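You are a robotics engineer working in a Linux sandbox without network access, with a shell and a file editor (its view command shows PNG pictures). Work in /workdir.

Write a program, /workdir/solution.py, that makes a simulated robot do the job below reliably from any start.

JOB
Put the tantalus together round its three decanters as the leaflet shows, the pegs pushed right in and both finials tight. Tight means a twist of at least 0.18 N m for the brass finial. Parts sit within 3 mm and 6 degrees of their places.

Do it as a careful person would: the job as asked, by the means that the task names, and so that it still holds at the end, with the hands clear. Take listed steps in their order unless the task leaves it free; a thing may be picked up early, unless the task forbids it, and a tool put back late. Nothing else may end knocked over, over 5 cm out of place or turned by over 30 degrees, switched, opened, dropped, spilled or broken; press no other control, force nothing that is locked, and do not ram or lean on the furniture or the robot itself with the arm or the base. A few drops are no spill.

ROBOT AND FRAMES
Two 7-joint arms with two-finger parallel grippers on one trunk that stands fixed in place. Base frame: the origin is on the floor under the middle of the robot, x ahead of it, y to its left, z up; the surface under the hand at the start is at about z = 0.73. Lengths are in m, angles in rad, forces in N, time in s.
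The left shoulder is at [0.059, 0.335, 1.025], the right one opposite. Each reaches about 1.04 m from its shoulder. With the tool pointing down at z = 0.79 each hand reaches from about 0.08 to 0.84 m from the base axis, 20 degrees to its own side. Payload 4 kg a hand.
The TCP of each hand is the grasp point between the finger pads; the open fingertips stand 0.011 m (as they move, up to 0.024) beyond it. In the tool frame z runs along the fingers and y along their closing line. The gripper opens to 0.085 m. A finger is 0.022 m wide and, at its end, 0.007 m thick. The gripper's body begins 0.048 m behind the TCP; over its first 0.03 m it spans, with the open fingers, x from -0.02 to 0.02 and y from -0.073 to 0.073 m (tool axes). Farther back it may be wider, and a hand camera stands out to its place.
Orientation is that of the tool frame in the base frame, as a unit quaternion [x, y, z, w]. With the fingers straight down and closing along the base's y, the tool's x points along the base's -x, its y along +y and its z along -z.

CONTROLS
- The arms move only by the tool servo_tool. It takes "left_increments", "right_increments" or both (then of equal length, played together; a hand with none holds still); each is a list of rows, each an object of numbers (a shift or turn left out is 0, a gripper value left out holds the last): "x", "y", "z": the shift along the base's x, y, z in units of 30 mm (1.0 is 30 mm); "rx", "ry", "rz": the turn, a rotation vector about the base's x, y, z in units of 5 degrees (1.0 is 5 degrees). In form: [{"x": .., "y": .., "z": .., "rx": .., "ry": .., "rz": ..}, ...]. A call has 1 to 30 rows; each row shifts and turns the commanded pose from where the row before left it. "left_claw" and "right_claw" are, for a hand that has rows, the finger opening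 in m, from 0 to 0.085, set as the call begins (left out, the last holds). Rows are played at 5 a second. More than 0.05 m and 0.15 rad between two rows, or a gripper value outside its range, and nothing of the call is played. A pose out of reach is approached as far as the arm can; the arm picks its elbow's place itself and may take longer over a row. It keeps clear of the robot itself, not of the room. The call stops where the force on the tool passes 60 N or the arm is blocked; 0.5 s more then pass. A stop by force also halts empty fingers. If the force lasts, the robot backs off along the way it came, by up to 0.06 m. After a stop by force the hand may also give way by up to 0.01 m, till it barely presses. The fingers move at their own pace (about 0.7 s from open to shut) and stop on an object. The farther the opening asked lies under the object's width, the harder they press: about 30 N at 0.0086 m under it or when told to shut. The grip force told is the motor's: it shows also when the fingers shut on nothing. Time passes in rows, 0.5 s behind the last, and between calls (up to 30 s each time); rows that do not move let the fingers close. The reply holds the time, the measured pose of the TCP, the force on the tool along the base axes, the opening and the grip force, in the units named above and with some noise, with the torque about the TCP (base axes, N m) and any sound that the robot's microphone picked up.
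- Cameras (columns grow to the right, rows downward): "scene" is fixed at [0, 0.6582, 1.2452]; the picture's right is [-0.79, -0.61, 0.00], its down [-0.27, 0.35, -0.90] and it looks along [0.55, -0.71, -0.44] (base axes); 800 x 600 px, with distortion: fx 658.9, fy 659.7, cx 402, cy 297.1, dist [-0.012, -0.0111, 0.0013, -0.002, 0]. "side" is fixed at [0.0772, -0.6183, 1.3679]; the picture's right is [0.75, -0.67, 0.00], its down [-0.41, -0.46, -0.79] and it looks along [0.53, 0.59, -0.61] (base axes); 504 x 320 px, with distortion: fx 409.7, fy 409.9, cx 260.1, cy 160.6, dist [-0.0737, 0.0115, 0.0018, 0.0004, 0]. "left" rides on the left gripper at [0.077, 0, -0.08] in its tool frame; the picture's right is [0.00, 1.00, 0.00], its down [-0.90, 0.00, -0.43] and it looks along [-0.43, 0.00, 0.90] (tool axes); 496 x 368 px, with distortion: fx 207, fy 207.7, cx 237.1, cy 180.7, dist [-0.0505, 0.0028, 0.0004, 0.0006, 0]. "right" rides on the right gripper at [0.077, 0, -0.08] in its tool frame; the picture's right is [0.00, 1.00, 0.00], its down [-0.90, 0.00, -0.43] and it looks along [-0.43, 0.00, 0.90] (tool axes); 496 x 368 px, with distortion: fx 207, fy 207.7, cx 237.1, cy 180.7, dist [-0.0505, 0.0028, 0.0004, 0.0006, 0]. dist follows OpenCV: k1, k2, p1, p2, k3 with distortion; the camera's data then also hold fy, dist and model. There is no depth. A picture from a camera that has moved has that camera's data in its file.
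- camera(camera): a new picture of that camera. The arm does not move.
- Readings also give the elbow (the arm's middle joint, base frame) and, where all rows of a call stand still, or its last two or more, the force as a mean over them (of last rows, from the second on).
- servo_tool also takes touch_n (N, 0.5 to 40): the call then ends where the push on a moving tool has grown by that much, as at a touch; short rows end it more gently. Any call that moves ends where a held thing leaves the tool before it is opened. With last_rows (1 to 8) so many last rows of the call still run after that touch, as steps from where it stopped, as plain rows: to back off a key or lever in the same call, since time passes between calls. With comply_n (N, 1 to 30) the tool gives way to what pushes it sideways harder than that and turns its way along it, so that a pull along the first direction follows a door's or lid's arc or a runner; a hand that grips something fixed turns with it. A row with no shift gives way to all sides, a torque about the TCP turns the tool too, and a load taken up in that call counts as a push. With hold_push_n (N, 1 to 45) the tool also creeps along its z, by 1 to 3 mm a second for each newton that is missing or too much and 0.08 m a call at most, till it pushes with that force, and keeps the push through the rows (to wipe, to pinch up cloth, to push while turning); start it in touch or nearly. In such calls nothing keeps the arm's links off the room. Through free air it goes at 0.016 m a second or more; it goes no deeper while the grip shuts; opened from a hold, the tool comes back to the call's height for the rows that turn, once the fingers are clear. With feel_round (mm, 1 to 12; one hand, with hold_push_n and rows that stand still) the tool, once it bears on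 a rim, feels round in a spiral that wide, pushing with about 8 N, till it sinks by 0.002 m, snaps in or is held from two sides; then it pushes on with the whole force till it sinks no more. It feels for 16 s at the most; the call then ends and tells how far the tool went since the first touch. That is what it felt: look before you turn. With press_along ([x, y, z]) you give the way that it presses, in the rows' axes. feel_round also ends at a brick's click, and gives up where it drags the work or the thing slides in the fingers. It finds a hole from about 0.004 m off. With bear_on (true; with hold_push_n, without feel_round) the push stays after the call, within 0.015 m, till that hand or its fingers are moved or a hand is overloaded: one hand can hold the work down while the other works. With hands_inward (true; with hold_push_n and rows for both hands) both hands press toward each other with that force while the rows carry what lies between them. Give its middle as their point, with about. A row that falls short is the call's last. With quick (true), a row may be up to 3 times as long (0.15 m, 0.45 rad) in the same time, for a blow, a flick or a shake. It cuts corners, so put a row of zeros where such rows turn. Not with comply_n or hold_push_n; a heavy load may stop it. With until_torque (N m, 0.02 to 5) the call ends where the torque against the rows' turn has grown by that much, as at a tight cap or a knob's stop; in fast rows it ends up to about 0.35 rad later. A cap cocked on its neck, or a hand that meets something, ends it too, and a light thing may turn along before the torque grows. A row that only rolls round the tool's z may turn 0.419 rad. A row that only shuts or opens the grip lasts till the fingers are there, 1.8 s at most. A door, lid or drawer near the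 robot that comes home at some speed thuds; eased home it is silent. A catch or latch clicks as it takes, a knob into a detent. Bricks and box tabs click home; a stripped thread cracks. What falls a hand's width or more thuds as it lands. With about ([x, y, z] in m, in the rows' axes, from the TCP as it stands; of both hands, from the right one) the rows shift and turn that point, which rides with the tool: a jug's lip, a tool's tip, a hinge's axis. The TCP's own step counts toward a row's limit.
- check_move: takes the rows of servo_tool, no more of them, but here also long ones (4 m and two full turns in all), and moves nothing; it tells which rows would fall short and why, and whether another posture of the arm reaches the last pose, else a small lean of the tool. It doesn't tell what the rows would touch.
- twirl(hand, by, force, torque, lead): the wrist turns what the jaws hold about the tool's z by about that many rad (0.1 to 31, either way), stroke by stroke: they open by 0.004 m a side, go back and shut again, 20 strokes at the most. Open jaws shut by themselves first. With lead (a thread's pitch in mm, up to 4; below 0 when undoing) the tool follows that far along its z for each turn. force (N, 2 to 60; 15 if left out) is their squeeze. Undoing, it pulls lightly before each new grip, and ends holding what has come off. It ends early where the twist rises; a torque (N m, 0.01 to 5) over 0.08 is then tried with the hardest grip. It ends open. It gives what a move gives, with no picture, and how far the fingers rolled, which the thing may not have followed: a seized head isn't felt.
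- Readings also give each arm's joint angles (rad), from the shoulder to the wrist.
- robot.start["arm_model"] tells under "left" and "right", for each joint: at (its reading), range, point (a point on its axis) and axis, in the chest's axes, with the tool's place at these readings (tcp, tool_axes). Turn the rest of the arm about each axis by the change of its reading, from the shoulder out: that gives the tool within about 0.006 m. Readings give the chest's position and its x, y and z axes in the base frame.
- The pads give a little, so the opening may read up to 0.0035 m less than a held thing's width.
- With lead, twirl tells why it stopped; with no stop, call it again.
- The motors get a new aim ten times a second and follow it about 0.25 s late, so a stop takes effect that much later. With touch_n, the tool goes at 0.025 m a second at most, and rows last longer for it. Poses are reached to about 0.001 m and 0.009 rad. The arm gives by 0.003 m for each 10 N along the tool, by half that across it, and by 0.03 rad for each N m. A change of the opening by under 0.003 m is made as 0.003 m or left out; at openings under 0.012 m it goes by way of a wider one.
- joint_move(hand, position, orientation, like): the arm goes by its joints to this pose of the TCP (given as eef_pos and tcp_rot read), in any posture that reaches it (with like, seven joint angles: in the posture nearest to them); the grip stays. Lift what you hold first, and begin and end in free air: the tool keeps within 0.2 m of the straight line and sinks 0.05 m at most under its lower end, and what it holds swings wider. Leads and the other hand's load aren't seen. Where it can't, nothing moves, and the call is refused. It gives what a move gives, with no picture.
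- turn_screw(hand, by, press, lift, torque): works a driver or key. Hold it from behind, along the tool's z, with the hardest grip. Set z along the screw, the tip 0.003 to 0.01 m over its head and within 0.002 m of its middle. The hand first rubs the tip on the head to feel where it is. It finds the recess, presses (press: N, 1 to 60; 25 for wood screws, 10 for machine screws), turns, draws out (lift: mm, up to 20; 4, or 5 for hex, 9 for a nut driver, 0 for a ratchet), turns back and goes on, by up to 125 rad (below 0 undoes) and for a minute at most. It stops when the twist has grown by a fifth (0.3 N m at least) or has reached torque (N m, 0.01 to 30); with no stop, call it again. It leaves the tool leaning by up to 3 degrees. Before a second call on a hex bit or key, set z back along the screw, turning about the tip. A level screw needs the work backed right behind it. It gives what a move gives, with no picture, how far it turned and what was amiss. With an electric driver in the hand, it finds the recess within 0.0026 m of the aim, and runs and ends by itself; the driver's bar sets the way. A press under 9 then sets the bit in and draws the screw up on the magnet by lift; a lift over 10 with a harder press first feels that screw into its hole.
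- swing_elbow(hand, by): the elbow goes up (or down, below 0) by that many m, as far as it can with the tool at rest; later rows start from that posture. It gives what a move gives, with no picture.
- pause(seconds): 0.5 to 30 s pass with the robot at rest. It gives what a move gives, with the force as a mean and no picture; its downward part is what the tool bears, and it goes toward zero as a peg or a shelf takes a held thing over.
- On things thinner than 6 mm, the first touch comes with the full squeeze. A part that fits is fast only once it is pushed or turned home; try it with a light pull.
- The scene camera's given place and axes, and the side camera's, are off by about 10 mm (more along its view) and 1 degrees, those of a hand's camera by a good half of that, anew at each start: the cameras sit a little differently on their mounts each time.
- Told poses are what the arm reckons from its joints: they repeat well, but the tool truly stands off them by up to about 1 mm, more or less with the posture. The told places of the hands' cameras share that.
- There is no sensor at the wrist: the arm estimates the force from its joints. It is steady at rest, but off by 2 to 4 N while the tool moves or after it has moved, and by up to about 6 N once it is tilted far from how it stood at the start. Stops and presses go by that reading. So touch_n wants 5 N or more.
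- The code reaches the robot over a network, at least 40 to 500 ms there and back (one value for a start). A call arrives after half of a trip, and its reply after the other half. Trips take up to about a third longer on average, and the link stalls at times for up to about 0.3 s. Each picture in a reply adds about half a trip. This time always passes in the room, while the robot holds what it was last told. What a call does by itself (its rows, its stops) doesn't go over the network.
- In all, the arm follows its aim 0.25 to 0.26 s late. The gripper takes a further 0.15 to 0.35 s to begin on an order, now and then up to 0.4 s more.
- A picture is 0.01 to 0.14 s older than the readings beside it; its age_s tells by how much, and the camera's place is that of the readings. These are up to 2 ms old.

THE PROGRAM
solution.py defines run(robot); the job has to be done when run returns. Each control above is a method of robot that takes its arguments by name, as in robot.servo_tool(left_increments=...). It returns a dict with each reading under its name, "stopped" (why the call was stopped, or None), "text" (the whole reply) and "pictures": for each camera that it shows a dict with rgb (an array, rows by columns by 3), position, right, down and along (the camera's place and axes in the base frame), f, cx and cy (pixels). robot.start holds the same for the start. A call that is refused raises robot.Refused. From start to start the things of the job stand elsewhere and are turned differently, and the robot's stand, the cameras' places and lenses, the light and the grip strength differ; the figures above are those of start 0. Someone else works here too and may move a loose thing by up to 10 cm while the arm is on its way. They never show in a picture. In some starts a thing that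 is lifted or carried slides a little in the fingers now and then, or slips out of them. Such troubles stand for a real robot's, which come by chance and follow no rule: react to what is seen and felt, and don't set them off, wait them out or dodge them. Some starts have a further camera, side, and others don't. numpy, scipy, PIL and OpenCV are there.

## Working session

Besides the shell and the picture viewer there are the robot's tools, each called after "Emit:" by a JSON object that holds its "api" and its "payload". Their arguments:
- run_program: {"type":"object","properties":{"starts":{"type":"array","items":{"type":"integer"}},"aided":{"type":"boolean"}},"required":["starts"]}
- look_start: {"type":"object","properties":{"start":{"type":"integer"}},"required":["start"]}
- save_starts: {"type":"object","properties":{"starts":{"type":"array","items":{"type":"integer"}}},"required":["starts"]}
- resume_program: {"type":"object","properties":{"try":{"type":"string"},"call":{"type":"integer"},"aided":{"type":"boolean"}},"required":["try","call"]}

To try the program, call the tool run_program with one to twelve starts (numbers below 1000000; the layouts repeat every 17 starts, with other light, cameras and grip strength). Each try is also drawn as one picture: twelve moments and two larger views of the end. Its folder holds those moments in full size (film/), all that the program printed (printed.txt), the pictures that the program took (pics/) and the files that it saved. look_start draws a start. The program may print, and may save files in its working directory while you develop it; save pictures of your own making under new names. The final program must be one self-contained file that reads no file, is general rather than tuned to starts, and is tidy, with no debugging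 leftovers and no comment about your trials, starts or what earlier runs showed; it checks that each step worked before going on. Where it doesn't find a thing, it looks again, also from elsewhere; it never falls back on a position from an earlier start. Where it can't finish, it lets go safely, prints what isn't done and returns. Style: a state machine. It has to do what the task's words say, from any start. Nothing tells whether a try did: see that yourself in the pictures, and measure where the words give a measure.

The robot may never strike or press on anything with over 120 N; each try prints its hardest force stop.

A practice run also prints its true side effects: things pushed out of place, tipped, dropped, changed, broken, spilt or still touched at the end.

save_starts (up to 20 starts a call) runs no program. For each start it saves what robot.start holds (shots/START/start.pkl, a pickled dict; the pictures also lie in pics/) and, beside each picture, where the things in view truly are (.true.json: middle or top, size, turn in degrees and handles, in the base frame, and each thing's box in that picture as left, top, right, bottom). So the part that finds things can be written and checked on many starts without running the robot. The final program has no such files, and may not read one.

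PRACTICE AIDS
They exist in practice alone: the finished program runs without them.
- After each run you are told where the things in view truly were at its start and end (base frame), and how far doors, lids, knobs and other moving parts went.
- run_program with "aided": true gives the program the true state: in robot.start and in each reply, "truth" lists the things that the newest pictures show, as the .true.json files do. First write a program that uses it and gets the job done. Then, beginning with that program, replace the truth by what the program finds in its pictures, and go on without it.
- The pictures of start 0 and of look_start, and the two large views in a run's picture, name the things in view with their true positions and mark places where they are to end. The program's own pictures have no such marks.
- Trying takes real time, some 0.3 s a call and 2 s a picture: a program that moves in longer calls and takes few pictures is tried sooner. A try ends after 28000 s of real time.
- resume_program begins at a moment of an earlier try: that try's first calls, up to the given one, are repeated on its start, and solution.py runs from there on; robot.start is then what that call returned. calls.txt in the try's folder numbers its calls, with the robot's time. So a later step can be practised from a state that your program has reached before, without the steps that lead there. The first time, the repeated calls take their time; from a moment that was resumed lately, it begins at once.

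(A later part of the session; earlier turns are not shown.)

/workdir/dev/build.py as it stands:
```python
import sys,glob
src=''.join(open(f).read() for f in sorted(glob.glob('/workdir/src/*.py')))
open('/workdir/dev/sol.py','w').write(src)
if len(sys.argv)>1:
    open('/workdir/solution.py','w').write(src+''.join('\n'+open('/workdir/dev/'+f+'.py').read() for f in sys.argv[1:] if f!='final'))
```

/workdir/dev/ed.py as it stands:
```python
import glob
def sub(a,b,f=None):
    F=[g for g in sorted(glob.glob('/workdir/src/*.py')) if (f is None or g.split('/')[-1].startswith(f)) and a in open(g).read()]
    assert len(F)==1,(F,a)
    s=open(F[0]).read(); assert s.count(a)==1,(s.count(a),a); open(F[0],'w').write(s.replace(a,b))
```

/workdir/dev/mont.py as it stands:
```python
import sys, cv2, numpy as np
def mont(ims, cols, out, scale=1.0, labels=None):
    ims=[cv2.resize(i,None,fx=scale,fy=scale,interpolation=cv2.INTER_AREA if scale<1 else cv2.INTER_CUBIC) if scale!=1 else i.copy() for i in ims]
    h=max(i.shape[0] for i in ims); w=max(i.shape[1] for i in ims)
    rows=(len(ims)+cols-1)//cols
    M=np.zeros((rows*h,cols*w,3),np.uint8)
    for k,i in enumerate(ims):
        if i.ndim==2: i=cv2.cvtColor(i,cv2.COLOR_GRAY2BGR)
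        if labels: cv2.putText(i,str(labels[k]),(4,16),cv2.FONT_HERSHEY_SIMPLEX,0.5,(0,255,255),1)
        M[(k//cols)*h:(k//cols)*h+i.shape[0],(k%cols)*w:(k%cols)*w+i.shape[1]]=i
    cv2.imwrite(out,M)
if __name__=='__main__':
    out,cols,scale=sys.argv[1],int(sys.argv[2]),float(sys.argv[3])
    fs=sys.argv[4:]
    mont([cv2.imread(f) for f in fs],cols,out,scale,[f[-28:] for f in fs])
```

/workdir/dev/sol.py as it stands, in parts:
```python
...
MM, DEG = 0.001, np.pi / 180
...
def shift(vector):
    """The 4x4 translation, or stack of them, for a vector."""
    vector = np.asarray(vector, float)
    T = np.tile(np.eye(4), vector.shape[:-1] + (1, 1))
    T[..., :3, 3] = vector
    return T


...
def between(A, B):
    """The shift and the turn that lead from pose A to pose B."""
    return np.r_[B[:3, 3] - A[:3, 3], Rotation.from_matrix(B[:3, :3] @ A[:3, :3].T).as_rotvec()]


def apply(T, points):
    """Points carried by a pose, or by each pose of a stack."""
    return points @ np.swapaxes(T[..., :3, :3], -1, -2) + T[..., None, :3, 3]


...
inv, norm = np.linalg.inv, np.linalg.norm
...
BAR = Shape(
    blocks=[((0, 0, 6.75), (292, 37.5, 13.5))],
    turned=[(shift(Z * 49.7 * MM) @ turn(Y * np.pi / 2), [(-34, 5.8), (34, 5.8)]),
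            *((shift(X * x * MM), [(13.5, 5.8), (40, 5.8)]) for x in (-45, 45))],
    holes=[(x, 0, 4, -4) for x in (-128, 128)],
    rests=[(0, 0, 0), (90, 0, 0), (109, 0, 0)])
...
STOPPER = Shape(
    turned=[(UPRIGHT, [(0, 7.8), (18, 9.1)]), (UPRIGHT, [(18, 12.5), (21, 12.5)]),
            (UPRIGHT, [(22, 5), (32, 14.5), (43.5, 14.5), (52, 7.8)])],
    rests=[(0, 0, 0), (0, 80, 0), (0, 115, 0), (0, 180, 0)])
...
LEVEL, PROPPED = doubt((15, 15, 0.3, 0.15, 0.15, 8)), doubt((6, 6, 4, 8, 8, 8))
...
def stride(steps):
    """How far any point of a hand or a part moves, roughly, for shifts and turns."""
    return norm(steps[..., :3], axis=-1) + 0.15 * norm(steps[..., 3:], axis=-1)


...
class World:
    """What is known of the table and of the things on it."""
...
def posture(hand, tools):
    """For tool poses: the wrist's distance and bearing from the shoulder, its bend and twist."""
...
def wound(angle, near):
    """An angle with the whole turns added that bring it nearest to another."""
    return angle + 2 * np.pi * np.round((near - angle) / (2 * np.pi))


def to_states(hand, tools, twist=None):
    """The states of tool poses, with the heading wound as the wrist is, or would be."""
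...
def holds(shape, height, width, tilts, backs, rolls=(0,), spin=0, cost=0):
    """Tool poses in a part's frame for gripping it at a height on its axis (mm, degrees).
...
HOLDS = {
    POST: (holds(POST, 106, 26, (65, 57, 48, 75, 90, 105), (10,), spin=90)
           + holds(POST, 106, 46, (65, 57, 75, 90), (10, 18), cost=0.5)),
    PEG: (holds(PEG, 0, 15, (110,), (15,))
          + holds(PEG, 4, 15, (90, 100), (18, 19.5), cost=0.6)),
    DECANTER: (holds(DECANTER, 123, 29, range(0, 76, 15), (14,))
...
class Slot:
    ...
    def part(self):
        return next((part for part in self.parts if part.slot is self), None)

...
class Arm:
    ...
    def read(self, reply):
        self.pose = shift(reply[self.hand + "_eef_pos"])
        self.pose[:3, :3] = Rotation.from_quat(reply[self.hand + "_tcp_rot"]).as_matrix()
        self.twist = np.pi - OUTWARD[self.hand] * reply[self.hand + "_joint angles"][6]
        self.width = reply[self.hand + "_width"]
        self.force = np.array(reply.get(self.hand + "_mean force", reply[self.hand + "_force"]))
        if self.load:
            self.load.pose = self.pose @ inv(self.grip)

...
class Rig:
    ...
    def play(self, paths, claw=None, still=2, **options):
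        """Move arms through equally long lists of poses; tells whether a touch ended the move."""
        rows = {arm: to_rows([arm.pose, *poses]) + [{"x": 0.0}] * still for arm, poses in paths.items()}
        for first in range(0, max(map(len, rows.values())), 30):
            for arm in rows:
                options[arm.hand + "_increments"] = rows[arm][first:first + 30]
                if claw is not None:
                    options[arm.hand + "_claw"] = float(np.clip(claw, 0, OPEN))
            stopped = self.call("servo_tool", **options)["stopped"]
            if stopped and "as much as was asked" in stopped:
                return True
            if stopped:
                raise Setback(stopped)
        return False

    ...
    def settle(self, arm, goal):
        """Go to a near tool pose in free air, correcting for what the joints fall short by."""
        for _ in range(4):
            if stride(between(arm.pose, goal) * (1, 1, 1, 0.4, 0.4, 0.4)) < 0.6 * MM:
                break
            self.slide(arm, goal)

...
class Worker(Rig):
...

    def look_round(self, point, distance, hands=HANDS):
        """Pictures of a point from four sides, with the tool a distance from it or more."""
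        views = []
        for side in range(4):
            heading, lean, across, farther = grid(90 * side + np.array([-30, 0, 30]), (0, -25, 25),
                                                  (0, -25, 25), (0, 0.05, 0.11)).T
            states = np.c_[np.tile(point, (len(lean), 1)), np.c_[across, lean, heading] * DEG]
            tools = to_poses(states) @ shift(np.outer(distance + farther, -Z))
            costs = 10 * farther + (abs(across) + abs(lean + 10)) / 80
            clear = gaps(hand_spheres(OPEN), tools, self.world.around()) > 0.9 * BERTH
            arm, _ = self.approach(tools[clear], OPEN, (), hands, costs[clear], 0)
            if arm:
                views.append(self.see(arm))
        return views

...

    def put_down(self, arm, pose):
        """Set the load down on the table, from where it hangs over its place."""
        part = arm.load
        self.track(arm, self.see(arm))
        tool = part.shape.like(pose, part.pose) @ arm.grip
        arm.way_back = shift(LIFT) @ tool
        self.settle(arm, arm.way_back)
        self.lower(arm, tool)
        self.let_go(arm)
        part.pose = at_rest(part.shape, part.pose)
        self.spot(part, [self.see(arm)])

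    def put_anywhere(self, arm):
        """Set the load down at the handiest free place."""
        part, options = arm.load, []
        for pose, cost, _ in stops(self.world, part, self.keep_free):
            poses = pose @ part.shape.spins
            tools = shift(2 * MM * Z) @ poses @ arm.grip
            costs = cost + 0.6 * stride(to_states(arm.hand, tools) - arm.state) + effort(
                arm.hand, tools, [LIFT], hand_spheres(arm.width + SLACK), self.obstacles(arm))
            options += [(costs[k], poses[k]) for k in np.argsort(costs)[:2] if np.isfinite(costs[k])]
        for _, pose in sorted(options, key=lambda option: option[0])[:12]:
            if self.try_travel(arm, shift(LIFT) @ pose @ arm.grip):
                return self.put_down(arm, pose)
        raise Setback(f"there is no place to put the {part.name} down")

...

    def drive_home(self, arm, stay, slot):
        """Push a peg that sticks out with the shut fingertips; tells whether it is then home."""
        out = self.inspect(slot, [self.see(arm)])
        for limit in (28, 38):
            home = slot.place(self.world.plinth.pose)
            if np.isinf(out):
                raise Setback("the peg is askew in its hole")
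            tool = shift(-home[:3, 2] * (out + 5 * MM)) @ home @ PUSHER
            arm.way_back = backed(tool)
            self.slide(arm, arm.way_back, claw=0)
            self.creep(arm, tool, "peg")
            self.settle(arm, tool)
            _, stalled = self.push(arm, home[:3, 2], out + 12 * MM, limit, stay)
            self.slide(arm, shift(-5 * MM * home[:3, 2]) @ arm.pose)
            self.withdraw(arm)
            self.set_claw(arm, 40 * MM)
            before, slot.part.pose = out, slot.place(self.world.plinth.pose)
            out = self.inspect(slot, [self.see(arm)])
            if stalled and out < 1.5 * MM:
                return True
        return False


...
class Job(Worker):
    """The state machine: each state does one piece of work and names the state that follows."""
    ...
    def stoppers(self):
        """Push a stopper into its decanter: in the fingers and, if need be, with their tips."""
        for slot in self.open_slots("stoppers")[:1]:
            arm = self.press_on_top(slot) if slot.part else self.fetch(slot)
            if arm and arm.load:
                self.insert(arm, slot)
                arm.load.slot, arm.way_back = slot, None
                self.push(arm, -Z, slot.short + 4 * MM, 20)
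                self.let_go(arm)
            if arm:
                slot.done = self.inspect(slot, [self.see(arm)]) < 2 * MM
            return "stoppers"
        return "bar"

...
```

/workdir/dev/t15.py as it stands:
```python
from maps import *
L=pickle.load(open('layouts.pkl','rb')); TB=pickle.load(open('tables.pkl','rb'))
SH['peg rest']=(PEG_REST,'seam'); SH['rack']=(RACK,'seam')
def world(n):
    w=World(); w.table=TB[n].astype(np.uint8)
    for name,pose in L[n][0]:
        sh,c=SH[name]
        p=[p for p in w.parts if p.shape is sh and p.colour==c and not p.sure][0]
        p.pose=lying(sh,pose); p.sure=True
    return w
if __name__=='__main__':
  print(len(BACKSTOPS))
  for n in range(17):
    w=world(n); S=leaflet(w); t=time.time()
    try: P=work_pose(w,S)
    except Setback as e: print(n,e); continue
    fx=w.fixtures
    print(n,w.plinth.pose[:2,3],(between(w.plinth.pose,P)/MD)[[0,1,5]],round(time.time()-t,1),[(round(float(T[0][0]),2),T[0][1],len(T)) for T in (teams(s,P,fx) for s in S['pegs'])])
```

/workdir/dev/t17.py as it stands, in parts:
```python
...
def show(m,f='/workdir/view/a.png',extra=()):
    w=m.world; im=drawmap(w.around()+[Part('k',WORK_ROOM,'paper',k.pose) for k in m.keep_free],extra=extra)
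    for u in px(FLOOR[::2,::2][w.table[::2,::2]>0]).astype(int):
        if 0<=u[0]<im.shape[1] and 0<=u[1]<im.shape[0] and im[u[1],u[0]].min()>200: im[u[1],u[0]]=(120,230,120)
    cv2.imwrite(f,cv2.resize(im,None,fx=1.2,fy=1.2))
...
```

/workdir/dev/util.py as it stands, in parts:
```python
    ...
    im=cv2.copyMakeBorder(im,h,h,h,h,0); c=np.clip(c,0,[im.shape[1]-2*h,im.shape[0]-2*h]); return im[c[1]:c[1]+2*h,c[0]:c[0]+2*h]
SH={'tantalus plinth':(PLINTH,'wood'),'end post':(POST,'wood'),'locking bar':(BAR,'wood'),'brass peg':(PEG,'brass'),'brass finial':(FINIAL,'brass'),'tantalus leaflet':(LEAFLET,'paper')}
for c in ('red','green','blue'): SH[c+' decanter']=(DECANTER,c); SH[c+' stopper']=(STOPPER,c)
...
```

View /workdir/view/a.png

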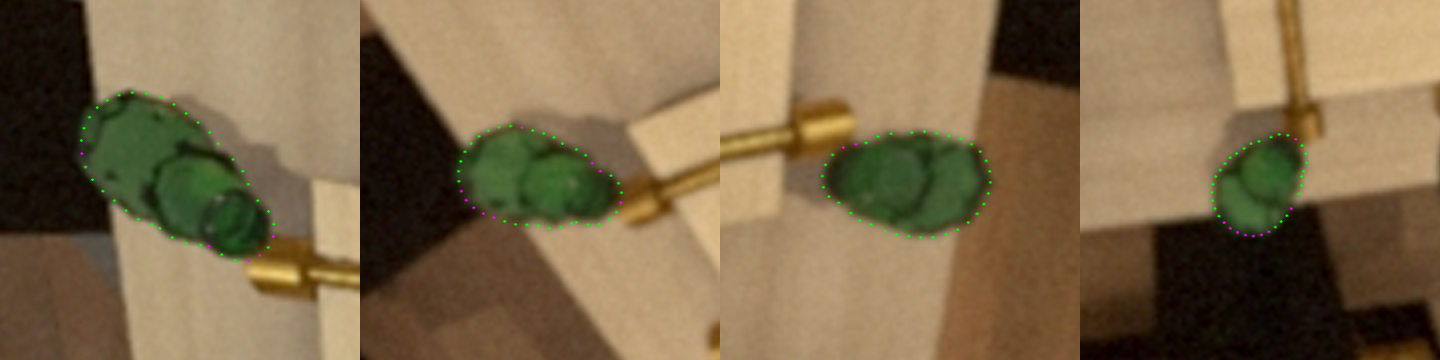

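```bash
cd /workdir/dev && python3 - <<'EOF'
from ed import sub
sub('''    STOPPER: holds(STOPPER, 38, 29, range(0, 91, 15), (10, 14, 17)),
''','''    STOPPER: (holds(STOPPER, 38, 29, range(0, 91, 15), (10, 14, 17))
              + holds(STOPPER, 5, 16, (115, 100, 130), (16,), cost=1.5)),
''')
EOF
export OMP_NUM_THREADS=1; timeout 250 python3 mock.py v 8 2>&1 | uniq -c; python3 -c "
from util import *
print({k.__class__.__name__+str(i):len(v) for i,(k,v) in enumerate(HOLDS.items())})"
```

```text
      1   take bar right [742. -70. 789.  15.  -0. 273.] -> [ 581. -673.  789.   15.   -0.  150.] stop 4 2
      1   take post right [ 668. -261.  763.    0.  -15.  175.] -> [641.  75. 846.   0.  75. 172.]  33 3
      1   take post right [ 601. -390.  763.    0.  -15.  189.] -> [ 729. -183.  762.    0.  -15.   60.] stop 60 3
      1   take post right [ 728. -184.  762.   -0.   25.  240.] -> [ 606. -178.  847.    0.  -65.  352.]  88 4
      1   take red stopper right [528.  75. 778.   0.   0. 300.] -> [ 550. -375.  778.    0.    0.  300.] stop 136 7
      1   take green stopper right [408.  -8. 756.   0. -40. 338.] -> [ 460. -404.  772.    0.   75.  270.] stop 163 8
      1   take peg left [436. -33. 760.   0. -20.   1.] -> [518.  35. 763.  15. -20.   1.]  193 8
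      1   take peg left [436. -88. 760.   0. -20.   0.] -> [ 536. -217.  764.   -0.  -20.    4.]  293 8
      1   take red decanter left [545. 198. 867.   0. -15.  15.] -> [609. -83. 887.   0. -15.   4.]  390 8
      1   take blue decanter left [659. 208. 867.   0.  15. 120.] -> [ 616. -152.  887.   -0.   15.  124.]  416 9
      1   take green decanter right [839. 165. 863.   0.  45. 210.] -> [609. -21. 883.   0.  45. 274.]  451 16
      1   take blue stopper right [402. 128. 778.   0.   0. 330.] -> [ 618. -155.  915.    0.    0.  304.]  479 16
      1   take green stopper right [ 461. -392.  778.    0.   15.  285.] -> [609. -14. 915.  -0.  15. 289.]  514 16
      1   take red stopper right [ 551. -378.  778.    0.   15.  285.] -> [614. -85. 915.  -0.  15. 289.]  548 17
      1   take bar right [ 580. -675.  790.    0.    0.  150.] -> [613. -83. 983.   0.   0.  94.]  582 17
      1   take finial left [ 466. -178.  757.    0.    0.   90.] -> [604.  45. 964.   0.   0.  94.]  630 17
      1   take finial right [ 490. -319.  757.    0.    0.  285.] -> [ 622. -211.  964.    0.    0.  274.]  749 17
      1 The tantalus is together.
      1 == 8: sim 888 s, calls 203, cpu 18, leeway 0.20 barR* posR posR* posR stoR* stoR* pegL pegL decL decL decR stoR stoR stoR barR finL finR {}
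{'Shape0': 28, 'Shape1': 10, 'Shape2': 17, 'Shape3': 45, 'Shape4': 72, 'Shape5': 33}
```

```bash
cd /workdir && ls runs/017_start1 runs/017_start1/pics | head -20; cat runs/017_start1/pics/$(ls runs/017_start1/pics | grep json | sed -n 7p); head -c 600 runs/017_start1/calls.txt
df -h /workdir | tail -1; du -sh runs
```

```text
runs/017_start1:
calls.txt
film
film.png
log.pkl
pics
printed.txt
shots.pkl
solution.py

runs/017_start1/pics:
000_left.json
000_left.png
000_right.json
000_right.png
000_scene.json
000_scene.png
000_side.json
000_side.png
006_left.json
{"position": [0.4996, 0.3011, 1.1004], "right": [-1.0, 0.0021, -0.0013], "down": [0.0014, 0.9033, 0.4288], "along": [0.0021, 0.4288, -0.9033], "f": 207.0, "cx": 237.1, "cy": 180.7, "fy": 207.7, "dist": [-0.0505, 0.0028, 0.0004, 0.0006, 0], "model": "radial", "age_s": 0.023}1 0.1 s check_move
2 3.3 s servo_tool
3 3.4 s check_move
4 5.2 s servo_tool
5 5.3 s camera
6 5.5 s check_move
7 7.6 s servo_tool
8 7.7 s camera
9 7.9 s check_move
10 11.1 s servo_tool
11 11.1 s camera
12 11.3 s check_move
13 14.1 s servo_tool
14 14.2 s camera
15 14.3 s check_move
16 17.9 s servo_tool
17 18.0 s camera
18 18.1 s check_move
19 21.5 s servo_tool
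20 21.6 s camera
21 21.7 s check_move
22 24.3 s servo_tool
23 24.4 s camera
24 24.5 s check_move
25 27.9 s servo_tool
26 28.0 s camera
27 28.1 s check_move
28 31.8 s servo_tool
29 31.8 s camera
30 32.0 s check_move
31 35.7 s servo_tool
32 /dev/vda        252G  2.1G   80G   3% /
581M	runs
```

```bash
cd /workdir/dev && cat > hook.py <<'EOF'
import pickle, time, traceback, os, resource
np.set_printoptions(suppress=True, precision=1, linewidth=250, legacy='1.25')
_MD = np.repeat((MM, DEG), 3)
_NAMES = {'plinth': 'tantalus plinth', 'post': 'end post', 'bar': 'locking bar', 'peg': 'brass peg', 'finial': 'brass finial', 'leaflet': 'tantalus leaflet'}
class _Robot:
    def __init__(s, robot):
        s.r = robot; s.start = robot.start; s.Refused = robot.Refused; s.n = 0; s.t = robot.start.get('time', 0); s.truth = []; s.last = None
        s.f = open('log.txt', 'w', buffering=1); s.depth = 0
    def log(s, *a): print(f'{s.n:4d} {s.t:6.0f} ' + ' ' * s.depth, *a, file=s.f)
    def __getattr__(s, name):
        def call(**k):
            s.n += 1
            try: r = getattr(s.r, name)(**k)
            except s.Refused as e: s.log('REFUSED', name, e); raise
            if 'time' in r: s.t = r['time']
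            if name == 'camera': s.truth = r.get('truth') or []
            elif name == 'check_move':
                for key in r:
                    if 'fall short' in key: s.log('  short:', key, str(r[key])[:230])
            else:
                s.last = r
                if r.get('stopped') and 'as much as' not in r['stopped']: s.log('STOPPED', r['stopped'][:150])
                for key in r:
                    if 'sound' in key or 'hear' in key: s.log('SOUND', r[key])
                if name == 'twirl': s.log('twirl', k['by'], r.get('fingers rolled'), r.get('strokes'), 'z', r[k['hand'] + '_eef_pos'], 'M', r[k['hand'] + '_moment'], 'F', r[k['hand'] + '_force'], 'w', r[k['hand'] + '_width'])
            return r
        return call
def _err(R, part, pose):
    c = apply(pose, part.shape.middle * (1, 1, 29 / 27.75) if part.shape is BAR else part.shape.middle)[0]
    L = [t for t in R.truth if t['name'] == _NAMES.get(part.name, part.name)]
    if not L: return ''
    t = min(L, key=lambda t: norm(c - t['centre']))
    return f"err {(c - t['centre']) / MM} tilt {np.arccos(np.clip(pose[2, 2], -1, 1)) / DEG:.0f}/{t.get('tilt', 0)}" + (f" yaw {np.arctan2(pose[1, 0], pose[0, 0]) / DEG:.1f}/{t['yaw']}" if not part.shape.round and pose[2, 2] > 0.9 else '')
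def _st(arm): return str((arm.state / _MD).round().astype(int))
def _traced(name, show=lambda *a, **k: '', after=None):
    f = getattr(Job, name)
    def g(self, *a, **k):
        R = self.robot; R.log(name.upper() if name in _STATES else name, show(self, *a, **k)); R.depth += 1
        try:
            r = f(self, *a, **k)
            if after: R.log('->', after(self, r, *a, **k))
            return r
        except Setback as e:
            if name in _STATES: R.log('SETBACK', e)
            raise
        finally: R.depth -= 1
    setattr(Job, name, g)
_STATES = 'survey make_room posts move_plinth pegs decanters stoppers bar finials check recover give_up finish'.split()
for _n in _STATES: _traced(_n, lambda s: f'cpu {time.process_time():.0f}', (lambda s, r: '\n' + '\n'.join(f'      {p.name} {p.sure} ' + (f'{p.centre / MM} ' + _err(s.robot.everything(), p, p.pose) if p.pose is not None else '') for p in s.world.parts)) if _n == 'survey' else None)
_traced('take', lambda s, arm, part, leg: f"{part.name} {arm.hand} {(to_states(arm.hand, leg.take) / _MD).round()} -> {(to_states(arm.hand, leg.leave) / _MD).round()} {'stop' if leg.stop is not None else ''}", lambda s, r, arm, *a: f'w {arm.width / MM:.1f} F {arm.force}')
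_traced('put_down'); _traced('put_anywhere'); _traced('insert'); _traced('feed'); _traced('back_up', after=lambda s, r, stay, *a: f'{_st(stay)} F {stay.force}'); _traced('drive_home'); _traced('tighten'); _traced('press_on_top'); _traced('line_up')
_traced('inspect', after=lambda s, r, *a: f'out {r / MM:.1f}')
_traced('lower', lambda s, arm, goal: f'F {arm.force}', lambda s, r, arm, goal: f'{between(goal, arm.pose) / _MD} F {arm.force}')
_traced('push', lambda s, arm, ahead, distance, limit, stay=None: f'{distance / MM:.1f} lim {limit}', lambda s, r, *a: f'gone {r[0] / MM:.1f} {r[1]}')
_traced('look_round', after=lambda s, r, *a: f'{len(r)} views')
_play = Job.play
def _logged_play(self, paths, claw=None, still=2, **o):
    start = {arm: arm.pose for arm in paths}
    r = _play(self, paths, claw, still, **o)
    if still == 3 and any(paths.values()): self.robot.log('   ', ' | '.join(f'{arm.hand[0]} {between(start[arm], arm.pose)[:3] / MM} F {arm.force}' for arm in paths))
    return r
Job.play = _logged_play
_follow = Job.follow
def _logged_follow(self, arm, path, claw=None):
    t = self.robot.t; _follow(self, arm, path, claw)
    tw = wound(posture(arm.hand, arm.pose)[3], arm.twist)
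    self.robot.log(f'go {arm.hand[0]} {_st(arm)} n{len(path)} {self.robot.t - t:.0f}s twist {arm.twist / DEG:.0f}/{tw / DEG:.0f}' + (f' OFF {(arm.state - path[-1]) / _MD}' if stride(arm.state - path[-1]) > 4 * MM else ''))
Job.follow = _logged_follow
_look = Job.look
def _logged_look(self, arm):
    v = _look(self, arm); R = self.robot; v.meta = (R.n, arm.hand, v.told, v.tool, arm.width); v.truth = R.truth
    for t in R.truth:
        R.all = [u for u in R.all if u['name'] != t['name'] or norm(np.subtract(u['centre'], t['centre'])) > 0.01] + [t]
    return v
Job.look = _logged_look
def _everything(R):
    class E: truth = R.all
    return E
_Robot.everything = _everything; _Robot.all = []
def _record(kind, part, prior, pose, quality, views, world, extra=None):
    J = _JOB[0]
    pickle.dump(dict(n=J.robot.n, kind=kind, part=world.parts.index(part), prior=prior, pose=pose, quality=quality, views=[v.meta for v in views], mounts={h: a.mount.copy() for h, a in J.arms.items()}, lights=dict(J.lights), world=[(p.pose, p.sure) for p in world.parts], extra=extra, truth=views[-1].truth if views else None), _FITS); _FITS.flush()
_follow_up = World.follow_up
def _logged_follow_up(self, part, views, near=LEVEL, far=LEVEL):
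    pose, q = _follow_up(self, part, views, near, far); R = _JOB[0].robot
    held = [a for a in _JOB[0].arms.values() if a.load is part]
    _record('follow', part, part.pose, pose, q, views, self, (near, far))
    R.log(f"fit {part.name}{' held' if held else ''} q {q:.2f} x{len(views)} d {between(part.pose @ shift(part.shape.middle), pose @ shift(part.shape.middle)) / _MD}", _err(R, part, pose))
    return pose, q
World.follow_up = _logged_follow_up
_JOB = []
def run(robot):
    global _FITS
    _FITS = open('fits.pkl', 'wb')
    job = Job(_Robot(robot)); _JOB.append(job)
    try: job.run()
    except Exception:
        job.robot.log(traceback.format_exc()); print(traceback.format_exc()[-600:])
    print(f'time {job.robot.t:.0f} calls {job.robot.n} cpu {time.process_time():.0f} mem {resource.getrusage(0).ru_maxrss // 1024}')
EOF
cd /workdir && python3 dev/build.py hook && python3 -c "import solution"
```

```text
(no output)
```

Emit:
{"api": "run_program", "payload": {"starts": [0,7], "aided": true}}

```text
start 0: the program ran to its end; ended at 2294 s after 1719 calls; force stops 0; side effects: none; picture: runs/019_start0/film.png
truly, at the start (base frame, m): tantalus plinth middle [0.528, -0.004, 0.747], turned -93.0 degrees; green decanter middle [0.776, 0.291, 0.797], turned 141.0 degrees; green stopper middle [0.478, 0.292, 0.756], turned -23.0 degrees; red decanter middle [0.447, 0.221, 0.797], turned 5.0 degrees; red stopper middle [0.435, 0.129, 0.756], turned 125.0 degrees; blue decanter middle [0.587, 0.226, 0.797], turned 90.0 degrees; blue stopper middle [0.38, 0.078, 0.756], turned 15.0 degrees; locking bar middle [0.679, -0.031, 0.759], turned -90.0 degrees; end post middle [0.481, -0.217, 0.753], turned 81.0 degrees; brass peg middle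 [0.385, 0.018, 0.746], turned 90.0 degrees; end post middle [0.597, -0.295, 0.753], turned 86.0 degrees; brass peg middle [0.385, -0.038, 0.746], turned 90.0 degrees; brass finial middle [0.336, -0.087, 0.743], turned -168.0 degrees; brass finial middle [0.397, -0.115, 0.743], turned -85.0 degrees
truly, at the end (base frame, m): tantalus plinth middle [0.555, -0.006, 0.747], turned -92.0 degrees; green decanter middle [0.558, 0.065, 0.817], turned 139.0 degrees; green stopper middle [0.558, 0.065, 0.893], turned -27.0 degrees; red decanter middle [0.554, -0.006, 0.817], turned -6.0 degrees; red stopper middle [0.554, -0.005, 0.893], turned 123.0 degrees; blue decanter middle [0.553, -0.076, 0.817], turned 120.0 degrees; blue stopper middle [0.553, -0.076, 0.893], turned 20.0 degrees; locking bar middle [0.522, -0.206, 0.749], turned -31.0 degrees; end post middle [0.56, 0.123, 0.842], turned 88.0 degrees; brass peg middle [0.54, 0.123, 0.749], turned 87.0 degrees; end post middle [0.55, -0.134, 0.842], turned 88.0 degrees; brass peg middle [0.53, -0.133, 0.749], turned 88.0 degrees; brass finial middle [0.336, -0.087, 0.743], turned -168.0 degrees; brass finial middle [0.46, -0.27, 0.743], turned -84.0 degrees
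pegs: the red decanter slipped out of the fingers
stoppers: the blue stopper does not go in
stoppers: the green stopper does not go in
stoppers: the blue stopper does not go in
bar: the plinth is not where it was
bar: the plinth is not where it was
bar: the bar slipped out of the fingers
bar: the hands don't get at the bar
bar: the hands don't get at the bar
bar: the hands don't get at the bar
bar: the hands don't get at the bar
bar: the hands don't get at the bar
Not done: 1 of the bar, 2 of the finials
time 2294 calls 1719 cpu 98 mem 246

start 7: the program ran to its end; ended at 680 s after 449 calls; force stops 0; side effects: none; picture: runs/019_start7/film.png
truly, at the start (base frame, m): tantalus plinth middle [0.555, -0.056, 0.747], turned -94.0 degrees; green decanter middle [0.751, 0.206, 0.797], turned 124.0 degrees; green stopper middle [0.368, 0.274, 0.756], turned 73.0 degrees; red decanter middle [0.505, 0.199, 0.797], turned 118.0 degrees; red stopper middle [0.363, 0.183, 0.756], turned 148.0 degrees; blue decanter middle [0.625, 0.183, 0.797], turned 88.0 degrees; blue stopper middle [0.439, 0.28, 0.756], turned -56.0 degrees; locking bar middle [0.701, -0.029, 0.759], turned -101.0 degrees; end post middle [0.592, -0.262, 0.753], turned 88.0 degrees; brass peg middle [0.435, -0.032, 0.746], turned 90.0 degrees; end post middle [0.566, -0.371, 0.753], turned 65.0 degrees; brass peg middle [0.435, -0.088, 0.746], turned 90.0 degrees; brass finial middle [0.418, -0.154, 0.743], turned 12.0 degrees; brass finial middle [0.431, -0.325, 0.743], turned 161.0 degrees; tantalus leaflet middle [0.897, -0.063, 0.863], turned -89.0 degrees
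truly, at the end (base frame, m): tantalus plinth middle [0.549, -0.09, 0.747], turned -88.0 degrees; green decanter middle [0.751, 0.206, 0.797], turned 124.0 degrees; green stopper middle [0.368, 0.274, 0.756], turned 73.0 degrees; red decanter middle [0.505, 0.199, 0.797], turned 118.0 degrees; red stopper middle [0.363, 0.183, 0.756], turned 148.0 degrees; blue decanter middle [0.625, 0.183, 0.797], turned 88.0 degrees; blue stopper middle [0.439, 0.28, 0.756], turned -56.0 degrees; locking bar middle [0.491, -0.538, 0.759], turned -60.0 degrees; end post middle [0.544, 0.038, 0.842], turned 92.0 degrees; brass peg middle [0.51, 0.037, 0.749], turned 91.0 degrees; end post middle [0.554, -0.218, 0.842], turned 92.0 degrees; brass peg middle [0.435, -0.088, 0.746], turned 90.0 degrees; brass finial middle [0.418, -0.154, 0.743], turned 12.0 degrees; brass finial middle [0.431, -0.325, 0.743], turned 161.0 degrees; tantalus leaflet middle [0.897, -0.063, 0.863], turned -89.0 degrees
make_room: the bar is not where it was
posts: the post does not sit right
posts: the post has been moved
pegs: the peg is askew in its hole
recover: there is no clear path for the left hand
recover: there is no clear path for the left hand
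recover: there is no clear path for the left hand
recover: there is no clear path for the left hand
recover: there is no clear path for the left hand
recover: there is no clear path for the left hand
recover: there is no clear path for the left hand
recover: there is no clear path for the left hand
giving up: there is no clear path for the left hand
Not done: 2 of the pegs, 3 of the decanters, 3 of the stoppers, 1 of the bar, 2 of the finials
time 680 calls 449 cpu 42 mem 237
```

```bash
cd /workdir/runs/019_start0 && wc -l log.txt && cut -c1-170 log.txt | head -215
```

```text
1138 log.txt
   0      0  SURVEY cpu 0
   2      3   go r [ 300 -420 1050    0    0  290] n2 3s twist 313/291
   4      5   go l [ 450  150 1020    0    0   10] n2 2s twist 47/45
   7      7   go l [ 620  220 1020    0    0   20] n2 2s twist 42/38
  10     11   go l [ 500  381 1021    0    0   90] n2 3s twist 88/95
  13     14   go l [ 550   49 1020    0    0   90] n2 3s twist 127/126
  16     18   go l [ 500  180 1020    0    0  180] n2 4s twist 198/208
  19     21   go l [ 521  170 1020    0    0  260] n2 4s twist 272/288
  22     28   go l [ 300  420 1050    0    0   70] n2 6s twist 53/69
  24     31   go r [ 450 -149 1019    0    0  350] n2 3s twist 311/315
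  27     33   go r [ 620 -220 1021    0    0  340] n2 2s twist 317/322
  30     36   go r [ 500 -380 1019    0    0  270] n2 3s twist 271/265
  33     39   go r [ 550  -50 1020    0    0  270] n2 3s twist 232/234
  36     43   go r [ 500 -180 1020    0    0  180] n2 4s twist 161/151
  39     47   go r [ 520 -170 1019    0    0  100] n2 4s twist 87/71
  40     47   look_round 
  43     63    go r [487  -3 875   0   0 330] n2 16s twist 271/285
  47     70    go r [487  -3 875   0   0 120] n2 8s twist 92/75
  50     72    go r [488  -4 877   0   0 150] n2 2s twist 117/104
  53     76    go r [488  -4 877   0   0 240] n2 4s twist 194/194
  54     76    -> 4 views
  54     76   look_round 
  56     80    go r [ 300 -420 1050    0    0  290] n2 4s twist 310/292
  58     84    go l [487  -4 877   0   0  30] n2 4s twist 71/76
  61     86    go l [488  -3 877   0   0  60] n2 2s twist 96/105
  64     90    go l [488  -4 877   0   0 150] n2 4s twist 174/196
  67     94    go l [488  -4 876   0   0 240] n2 4s twist 252/286
  68     94    -> 4 views
  68     94   -> 
      plinth True [528.   -3.5 746.9] err [-0.   0.5 -0.1] tilt 0/0 yaw -92.9/-93.0
      leaflet True [818.4   5.9 863. ] err [ 2.4 -1.1  0. ] tilt 36/0
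      rack True [362.5 205.  742.8] 
      peg rest True [387.8  -9.9 738.9] 
      bar True [678.3 -30.2 757.7] err [-0.7  0.8  0. ] tilt 0/0 yaw 90.2/-90.0
      post True [ 596.6 -294.2  752.5] err [-0.4  0.8 -0.5] tilt 90/90
      post True [ 480.4 -216.9  752.5] err [-0.6  0.1 -0.5] tilt 90/90
      green decanter True [776.1 292.3 797. ] err [ 0.1  1.3 -0. ] tilt 0/0
      red decanter True [446.8 221.4 797. ] err [-0.2  0.4 -0. ] tilt 0/0
      blue decanter True [586.3 226.5 797. ] err [-0.7  0.5 -0. ] tilt 0/0
      green stopper True [477.5 292.3 756. ] err [-0.5  0.3  0. ] tilt 0/0
      red stopper True [434.4 129.8 756. ] err [-0.6  0.8  0. ] tilt 0/0
      blue stopper True [379.8  78.4 756. ] err [-0.2  0.4  0. ] tilt 0/0
      peg True [385.2 -37.9 746.4] err [0.2 0.1 0.4] tilt 90/90
      peg True [385.3  18.3 746.6] err [0.3 0.3 0.6] tilt 90/90
      finial True [ 396.8 -114.4  743. ] err [-0.2  0.6  0. ] tilt 0/0
      finial True [335.2 -86.7 743. ] err [-0.8  0.3  0. ] tilt 0/0
  68     94  MAKE_ROOM cpu 19
  70    111   go l [ 301  420 1050    0    0   70] n2 17s twist 64/69
  71    111   take bar right [676. -30. 789.  15.  -0. 270.] -> [ 476. -388.  789.   15.   -0.  150.] stop
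  73    115    go r [662 -30 842  15   0 270] n2 4s twist 236/226
  74    115    fit bar q 0.62 x1 d [-0.1  0.4  0.   0.   0.  -0.1] err [-0.8  1.2  0. ] tilt 0/0 yaw 90.2/-90.0
  78    121    fit bar q 0.66 x1 d [ 0.4 -0.4  0.   0.   0.  -0.1] err [-0.4  0.8  0. ] tilt 0/0 yaw 90.1/-90.0
  84    130    -> w 11.5 F [ 2.3 -0.2 -1.6]
  86    135   go r [ 477 -389  820   15    0  150] n3 5s twist 162/124
  86    135   put_down 
  87    135    fit bar held q 0.54 x1 d [ 0.8 -0.6 -0.5 -0.3 -0.7  0.2] err [0.2 0.9 1.9] tilt 1/0 yaw -29.9/150.0
  91    140    lower F [ 1.2 -1.2 -4. ]
  93    143     -> [ 0.3 -0.2  1.9 -0.2 -0.6 -0.4] F [-0.2  0.3 -0.6]
  96    147    fit bar q 0.53 x1 d [-0.8 -0.1  0.   0.   0.  -0.3] err [-0.1  0.6  0. ] tilt 0/0 yaw -30.7/150.0
  96    147  MAKE_ROOM cpu 21
  96    147  POSTS cpu 22
  97    147   take post right [ 485. -218.  762.    0.  -25.  171.] -> [525. 125. 847.   0.  65. 177.] 
  99    151    go r [ 507 -221  811    0  -25  171] n2 4s twist 174/157
 100    151    fit post q 0.85 x1 d [-0.3  0.8  0.   0.   0.  -0. ] err [-0.9  0.9 -0.5] tilt 90/90
 102    154    fit post q 0.74 x1 d [0.1 0.1 0.  0.  0.  0.1] err [-0.8  1.1 -0.5] tilt 90/90
 105    159    -> w 26.0 F [-1.1 -1.  -1.8]
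 107    165   go r [525 125 886   0  65 177] n3 6s twist 50/38
 107    165   insert 
 107    165    line_up 
 108    165     fit post held q 0.68 x1 d [ 0.2 -0.1  0.1  0.1  0.2 -0. ] err [ 0.1  0.3 -0.3] tilt 0/0 yaw 87.3/87.0
 108    165     fit plinth q 1.00 x1 d [ 0.3  0.1  0.   0.   0.  -0.1] err [ 0.2  0.5 -0.1] tilt 0/0 yaw -93.0/-93.0
 113    170     fit post held q 0.63 x1 d [ 0.1  0.   0.  -0.   0.  -0. ] err [ 0.8  0.5 -0.5] tilt 0/0 yaw 87.2/87.0
 113    170     fit plinth q 0.96 x2 d [-0.1  0.1  0.   0.   0.  -0. ] err [ 0.1  0.6 -0.1] tilt 0/0 yaw -93.0/-93.0
 116    174    lower F [ 0.5  1.3 -0.4]
 119    179     -> [ 0.4 -0.2 -1.   0.  -0.1  0.1] F [0.4 0.6 0.5]
 120    179    fit post held q 0.64 x1 d [ 0.  -0.  -0.  -0.1  0.3  0.1] err [ 0.2  0.1 -1.5] tilt 0/0 yaw 87.2/87.0
 123    184   inspect 
 123    184    fit plinth q 0.90 x1 d [-0.2 -0.3  0.   0.   0.  -0.1] err [-0.   0.3 -0.1] tilt 0/0 yaw -93.1/-93.0
 123    184    fit post q 0.94 x1 d [-0.3  0.5  0.6  0.  -0.3 -0.1] err [-0.2  0.2  0.2] tilt 0/0 yaw 87.0/87.0
 123    184    -> out -0.5
 123    184  POSTS cpu 23
 124    184   take post right [ 597. -294.  762.    0.    0.  176.] -> [655. -15. 762.   0.   0. 270.] stop
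 126    191    go r [ 597 -294  817    0    0  176] n3 7s twist 155/161
 127    191    fit post q 0.82 x1 d [ 0.5 -0.4  0.   0.   0.  -0.1] err [ 0.1  0.4 -0.5] tilt 90/90
 133    199    fit post q 0.71 x1 d [ 0.3  0.1  0.   0.   0.  -0.1] err [ 0.4  0.4 -0.5] tilt 90/90
 139    208    -> w 26.0 F [ 0.6 -0.4 -1.2]
 141    212   go r [654 -15 792   0   0 270] n2 4s twist 225/237
 141    212   put_down 
 142    212    fit post held q 0.76 x1 d [ 0.1 -0.2  1.2  0.6  0.2  0.1] err [-0.4  0.1  1.1] tilt 89/90
 146    217    lower F [ 0.3  1.  -1.8]
 149    222     -> [-0.1  0.6  1.3 -0.  -0.2  0.2] F [-1.1 -0.1  2. ]
 152    226    fit post q 0.63 x1 d [-0.5 -0.2  0.  -0.  -0.  -0.4] err [-0.6  0.3 -0.5] tilt 90/90
 152    226  POSTS cpu 26
 154    230   go r [ 300 -420 1050    0    0  290] n2 4s twist 276/292
 155    230   take post left [654. -10. 762.  -0.  25.  90.] -> [ 512. -131.  847.   -0.  -65.   -3.] 
 157    236    go l [655  14 812   0  25  90] n3 6s twist 78/99
 158    236    fit post q 0.86 x1 d [ 0.  -1.1  0.   0.  -0.   0.3] err [-0.6 -0.7 -0.5] tilt 90/90
 164    244    fit post q 0.76 x1 d [-0.1  0.1  0.  -0.   0.   0.1] err [-0.8 -0.6 -0.5] tilt 90/90
 170    253    -> w 26.0 F [ 0.4  1.7 -0.8]
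 172    260   go l [ 514 -132  886    0  -64   -4] n3 7s twist 146/146
 172    260   insert 
 172    260    line_up 
 173    260     fit post held q 0.83 x1 d [-0.6  0.2  0.1  0.2  0.2 -0. ] err [ 0.1  0.  -0.3] tilt 1/1 yaw 86.5/86.0
 173    260     fit plinth q 0.90 x1 d [-0.  -0.3  0.   0.   0.   0.2] err [-0.1  0.  -0.1] tilt 0/0 yaw -92.9/-93.0
 178    265     fit post held q 0.80 x1 d [-0.4  0.   0.2 -0.  -0.   0. ] err [-0.1  0.3  0.5] tilt 0/0 yaw 87.2/87.0
 178    265     fit plinth q 0.94 x2 d [ 0.1 -0.   0.   0.   0.  -0. ] err [ 0.1 -0.  -0.1] tilt 0/0 yaw -92.9/-93.0
 183    271    lower F [-0.8 -0.3 -0.5]
 186    276     -> [ 0.   0.4 -0.  -0.1 -0.1  0.2] F [-1.4 -1.3  0.2]
 187    276    fit post held q 0.92 x1 d [-0.3 -0.   0.5  0.  -0.1  0. ] err [-0.7  0.5  0.2] tilt 0/0 yaw 87.2/87.0
 190    280   inspect 
 190    280    fit plinth q 0.94 x1 d [ 0.4 -0.2  0.   0.   0.  -0.1] err [ 0.4 -0.2 -0.1] tilt 0/0 yaw -93.0/-93.0
 190    280    fit post q 0.97 x1 d [ 0.8 -0.2 -0.9  0.   0.1 -0.7] err [0.3 0.2 0.3] tilt 0/0 yaw 86.4/87.0
 190    280    -> out -0.4
 190    280  POSTS cpu 27
 190    280  MOVE_PLINTH cpu 27
 192    285   go l [530  32 831   0   0  -3] n3 5s twist 49/38
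 193    285   fit plinth q 0.89 x1 d [-0.4  0.4  0.   0.   0.   0.1] err [-0.   0.1 -0.1] tilt 0/0 yaw -92.9/-93.0
 203    303   fit plinth q 0.88 x1 d [0.1 0.5 0.  0.  0.  0.2] err [-0.   0.3 -0.1] tilt 0/0 yaw -93.2/-93.0
 203    303  MOVE_PLINTH cpu 28
 203    303  PEGS cpu 29
 205    310   go l [ 299  420 1050    0    0   70] n3 7s twist 47/68
 206    310   take red stopper right [434. 130. 778.   0.   0. 300.] -> [ 550. -300.  778.    0.    0.  300.] stop
 208    314    go r [435 129 833   0   0 300] n2 5s twist 224/244
 209    314    fit red stopper q 0.70 x1 d [ 0.8 -0.1  0.   0.   0.   0. ] err [0.3 0.8 0. ] tilt 0/0
 215    323    fit red stopper q 0.65 x1 d [ 0.3 -0.2  0.   0.   0.   0. ] err [0.6 0.6 0. ] tilt 0/0
 218    328    -> w 29.5 F [-0.4  1.9 -0.2]
 220    333   go r [ 550 -300  808    0    0  300] n3 5s twist 259/282
 220    333   put_down 
 221    333    fit red stopper held q 0.69 x1 d [-0.2  0.5 -0.3  0.1  0.   0. ] err [ 0.4 -0.1 -0.6] tilt 0/0
 225    338    lower F [-0.2  0.1 -0.4]
 228    343     -> [ 0.3  0.2 -0.3 -0.1  0.2  0. ] F [ 0.4 -0.8 -1. ]
 231    347    fit red stopper q 0.73 x1 d [ 0.1 -0.5  0.   0.   0.   0. ] err [ 0.3 -0.3  0. ] tilt 0/0
 231    347  PEGS cpu 31
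 232    347   take red decanter right [449. 218. 867.   0.  15. 300.] -> [ 612. -363.  867.    0.   15.  300.] stop
 234    353    go r [456 206 920   0  15 300] n3 6s twist 235/253
 235    353    fit red decanter q 0.70 x1 d [0.  0.3 0.  0.  0.  0. ] err [-0.2  0.7 -0. ] tilt 0/0
 238    357    fit red decanter q 0.89 x1 d [ 0.6 -0.3  0.   0.   0.  -0. ] err [ 0.4  0.3 -0. ] tilt 0/0
 240    361    STOPPED stopped in row 5 (right hand): the held thing left the tool; the commanded pose is now the measured one
 240    361   SETBACK the red decanter slipped out of the fingers
 240    361  RECOVER cpu 32
 244    371   go r [ 299 -421 1050    0    0  290] n2 5s twist 269/292
 244    371  SURVEY cpu 32
 246    374   go l [ 405  223 1021    0    0   33] n2 2s twist 57/63
 249    376   go l [ 575  292 1020    0    0   43] n2 2s twist 57/56
 252    379   go l [ 455  453 1021    0    0  112] n2 3s twist 97/108
 255    382   go l [ 504  122 1020    0    0  113] n2 3s twist 144/147
 258    386   go l [ 455  252 1020    0    0  203] n2 4s twist 213/226
 261    390   go l [ 475  244 1020    0    0  283] n2 4s twist 289/306
 265    398   go l [ 301  420 1051    0    0   70] n2 8s twist 53/69
 267    400   go r [ 405 -222 1020    0    0  327] n2 2s twist 275/297
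 270    402   go r [ 575 -293 1019    0    0  317] n2 2s twist 283/304
 273    406   go r [ 455 -452 1020    0    0  248] n2 3s twist 241/252
 276    409   go r [ 504 -122 1020    0    0  247] n2 3s twist 200/214
 279    413   go r [ 455 -252 1020    0    0  157] n2 4s twist 136/134
 282    416   go r [ 475 -242 1020    0    0   77] n2 4s twist 60/54
 283    416   look_round 
 286    427    go r [ 299 -421 1051    0    0  290] n2 11s twist 314/292
 288    430    go l [446 220 877   0   0  30] n2 3s twist 46/61
 291    432    go l [446 220 878   0   0  60] n2 2s twist 70/90
 294    436    go l [446 220 877   0   0 150] n2 4s twist 147/181
 297    440    go l [446 220 876   0   0 240] n2 4s twist 221/271
 298    440    -> 4 views
 298    440   -> 
      plinth True [566.8  -3.6 746.9] err [-0.2  0.4 -0.1] tilt 0/0 yaw -93.2/-93.0
      leaflet True [818.4   5.9 863. ] err [ 2.4 -1.1  0. ] tilt 36/0
      rack True [362.5 205.  742.8] 
      peg rest True [387.8  -9.9 738.9] 
      bar True [ 474.6 -390.2  757.7] err [-0.4  0.8  0. ] tilt 0/0 yaw -30.4/150.0
      post True [ 560.5 -131.4  842.7] err [0.5 0.6 0.7] tilt 0/0 yaw 86.8/87.0
      post True [573.9 124.5 842.7] err [-0.1  0.5  0.7] tilt 0/0 yaw 86.8/87.0
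      green decanter True [776.1 292.4 797. ] err [ 0.1  1.4 -0. ] tilt 0/0
      red decanter True [445.5 220.2 797. ] err [-0.5  0.2 -0. ] tilt 0/0
      blue decanter True [586.5 226.5 797. ] err [-0.5  0.5 -0. ] tilt 0/0
      green stopper True [478.  291.9 756. ] err [ 0.  -0.1  0. ] tilt 0/0
      red stopper True [ 550.1 -299.8  756. ] err [0.1 0.2 0. ] tilt 0/0
      blue stopper True [380.   78.1 756. ] err [-0.   0.1  0. ] tilt 0/0
      peg True [384.7 -38.4 746.6] err [-0.3 -0.4  0.6] tilt 90/90
      peg True [384.3  19.3 746.8] err [-0.7  1.3  0.8] tilt 90/90
      finial True [ 397.2 -114.5  743. ] err [0.2 0.5 0. ] tilt 0/0
      finial True [335.1 -86.5 743. ] err [-0.9  0.5  0. ] tilt 0/0
 298    440  MAKE_ROOM cpu 36
 298    440  POSTS cpu 37
 298    440  MOVE_PLINTH cpu 37
 298    440  PEGS cpu 38
 300    448   go l [ 300  421 1051    0    0   70] n2 8s twist 66/69
 301    448   take red decanter right [442. 220. 867.   0. -15. 360.] -> [ 636. -344.  867.   -0.  -15.  345.] stop
 303    454    go r [428 220 919   0 -15 360] n2 5s twist 276/290
 304    454    fit red decanter q 0.90 x1 d [ 0.1  0.3  0.   0.   0.  -0. ] err [-0.4  0.5 -0. ] tilt 0/0
 310    462    fit red decanter q 0.73 x1 d [0.3 0.2 0.  0.  0.  0. ] err [-0.1  0.6 -0. ] tilt 0/0
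 316    470    -> w 28.8 F [-0.2  0.2 -2.7]
 319    479   go r [ 637 -344  898    0  -15  345] n4 8s twist 310/325
 319    479   put_down 
 320    479    fit red decanter held q 0.84 x1 d [ 0.1  0.   0.3 -0.   0.2 -0. ] err [ 0.4  0.7 -0.1] tilt 0/0
 324    484    lower F [ 1.3 -0.5 -3.2]
 327    489     -> [ 1.2  0.3  0.7  0.1 -0.2  0.1] F [-0.4 -0.  -2. ]
 330    493    fit red decanter q 0.88 x1 d [-0.3 -0.7  0.   0.   0.   0. ] err [ 1.2 -0.3 -0. ] tilt 0/0
 330    493  PEGS cpu 40
 331    493   take peg right [335.  19. 761.   0. -20. 361.] -> [488. 133. 763. -15. -20. 359.] 
 333    498    go r [316  18 813   0 -20 361] n3 5s twist 234/250
 334    498    fit peg q 0.91 x1 d [ 0.7 -1.1 -0.   0.   0.  -0.9] err [0.1 0.2 0.8] tilt 90/90
 340    506    fit peg q 0.62 x1 d [ 0.  -0.2 -0.  -0.  -0.   0.4] err [ 0.1 -0.   0.7] tilt 90/90
 346    515    -> w 15.1 F [ 1.2  0.2 -0.5]
 348    518   go r [428 136 764 -15 -20 360] n3 3s twist 265/277
 349    518   fit plinth q 1.00 x1 d [ 0.2 -0.4  0.   0.   0.   0.1] err [-0.  -0.  -0.1] tilt 0/0 yaw -93.1/-93.0
 349    518   back_up 
 351    524    go l [650 152 816  25  -5 178] n3 6s twist 152/177
 353    528    -> [633 130 768  25  -5 178] F [ 1.8 -0.   1.7]
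 353    528   feed 
 353    528    line_up 
 354    528     fit peg held q 0.92 x1 d [-0.2  0.3 -0.3  0.   0.1  0.2] err [-0.3 -0.1  0.4] tilt 90/90
 354    528     fit plinth q 0.99 x1 d [-1.   0.1  0.   0.   0.   0.4] err [-0.   0.  -0.1] tilt 0/0 yaw -92.7/-93.0
 356    530     fit peg held q 0.85 x1 d [0.1 0.1 0.1 0.  0.1 0.1] err [-0.6  0.1  0.6] tilt 90/90
 356    530     fit plinth q 1.00 x2 d [ 0.2 -0.2  0.   0.   0.  -0. ] err [ 0.2 -0.1 -0.1] tilt 0/0 yaw -92.7/-93.0
 364    540    push 20.0 lim 14
 365    542         r [ 5.6 -0.3 -0.2] F [ 1.9  0.9 -0.9] | l [0. 0. 0.] F [ 1.1 -0.3  1.6]
```

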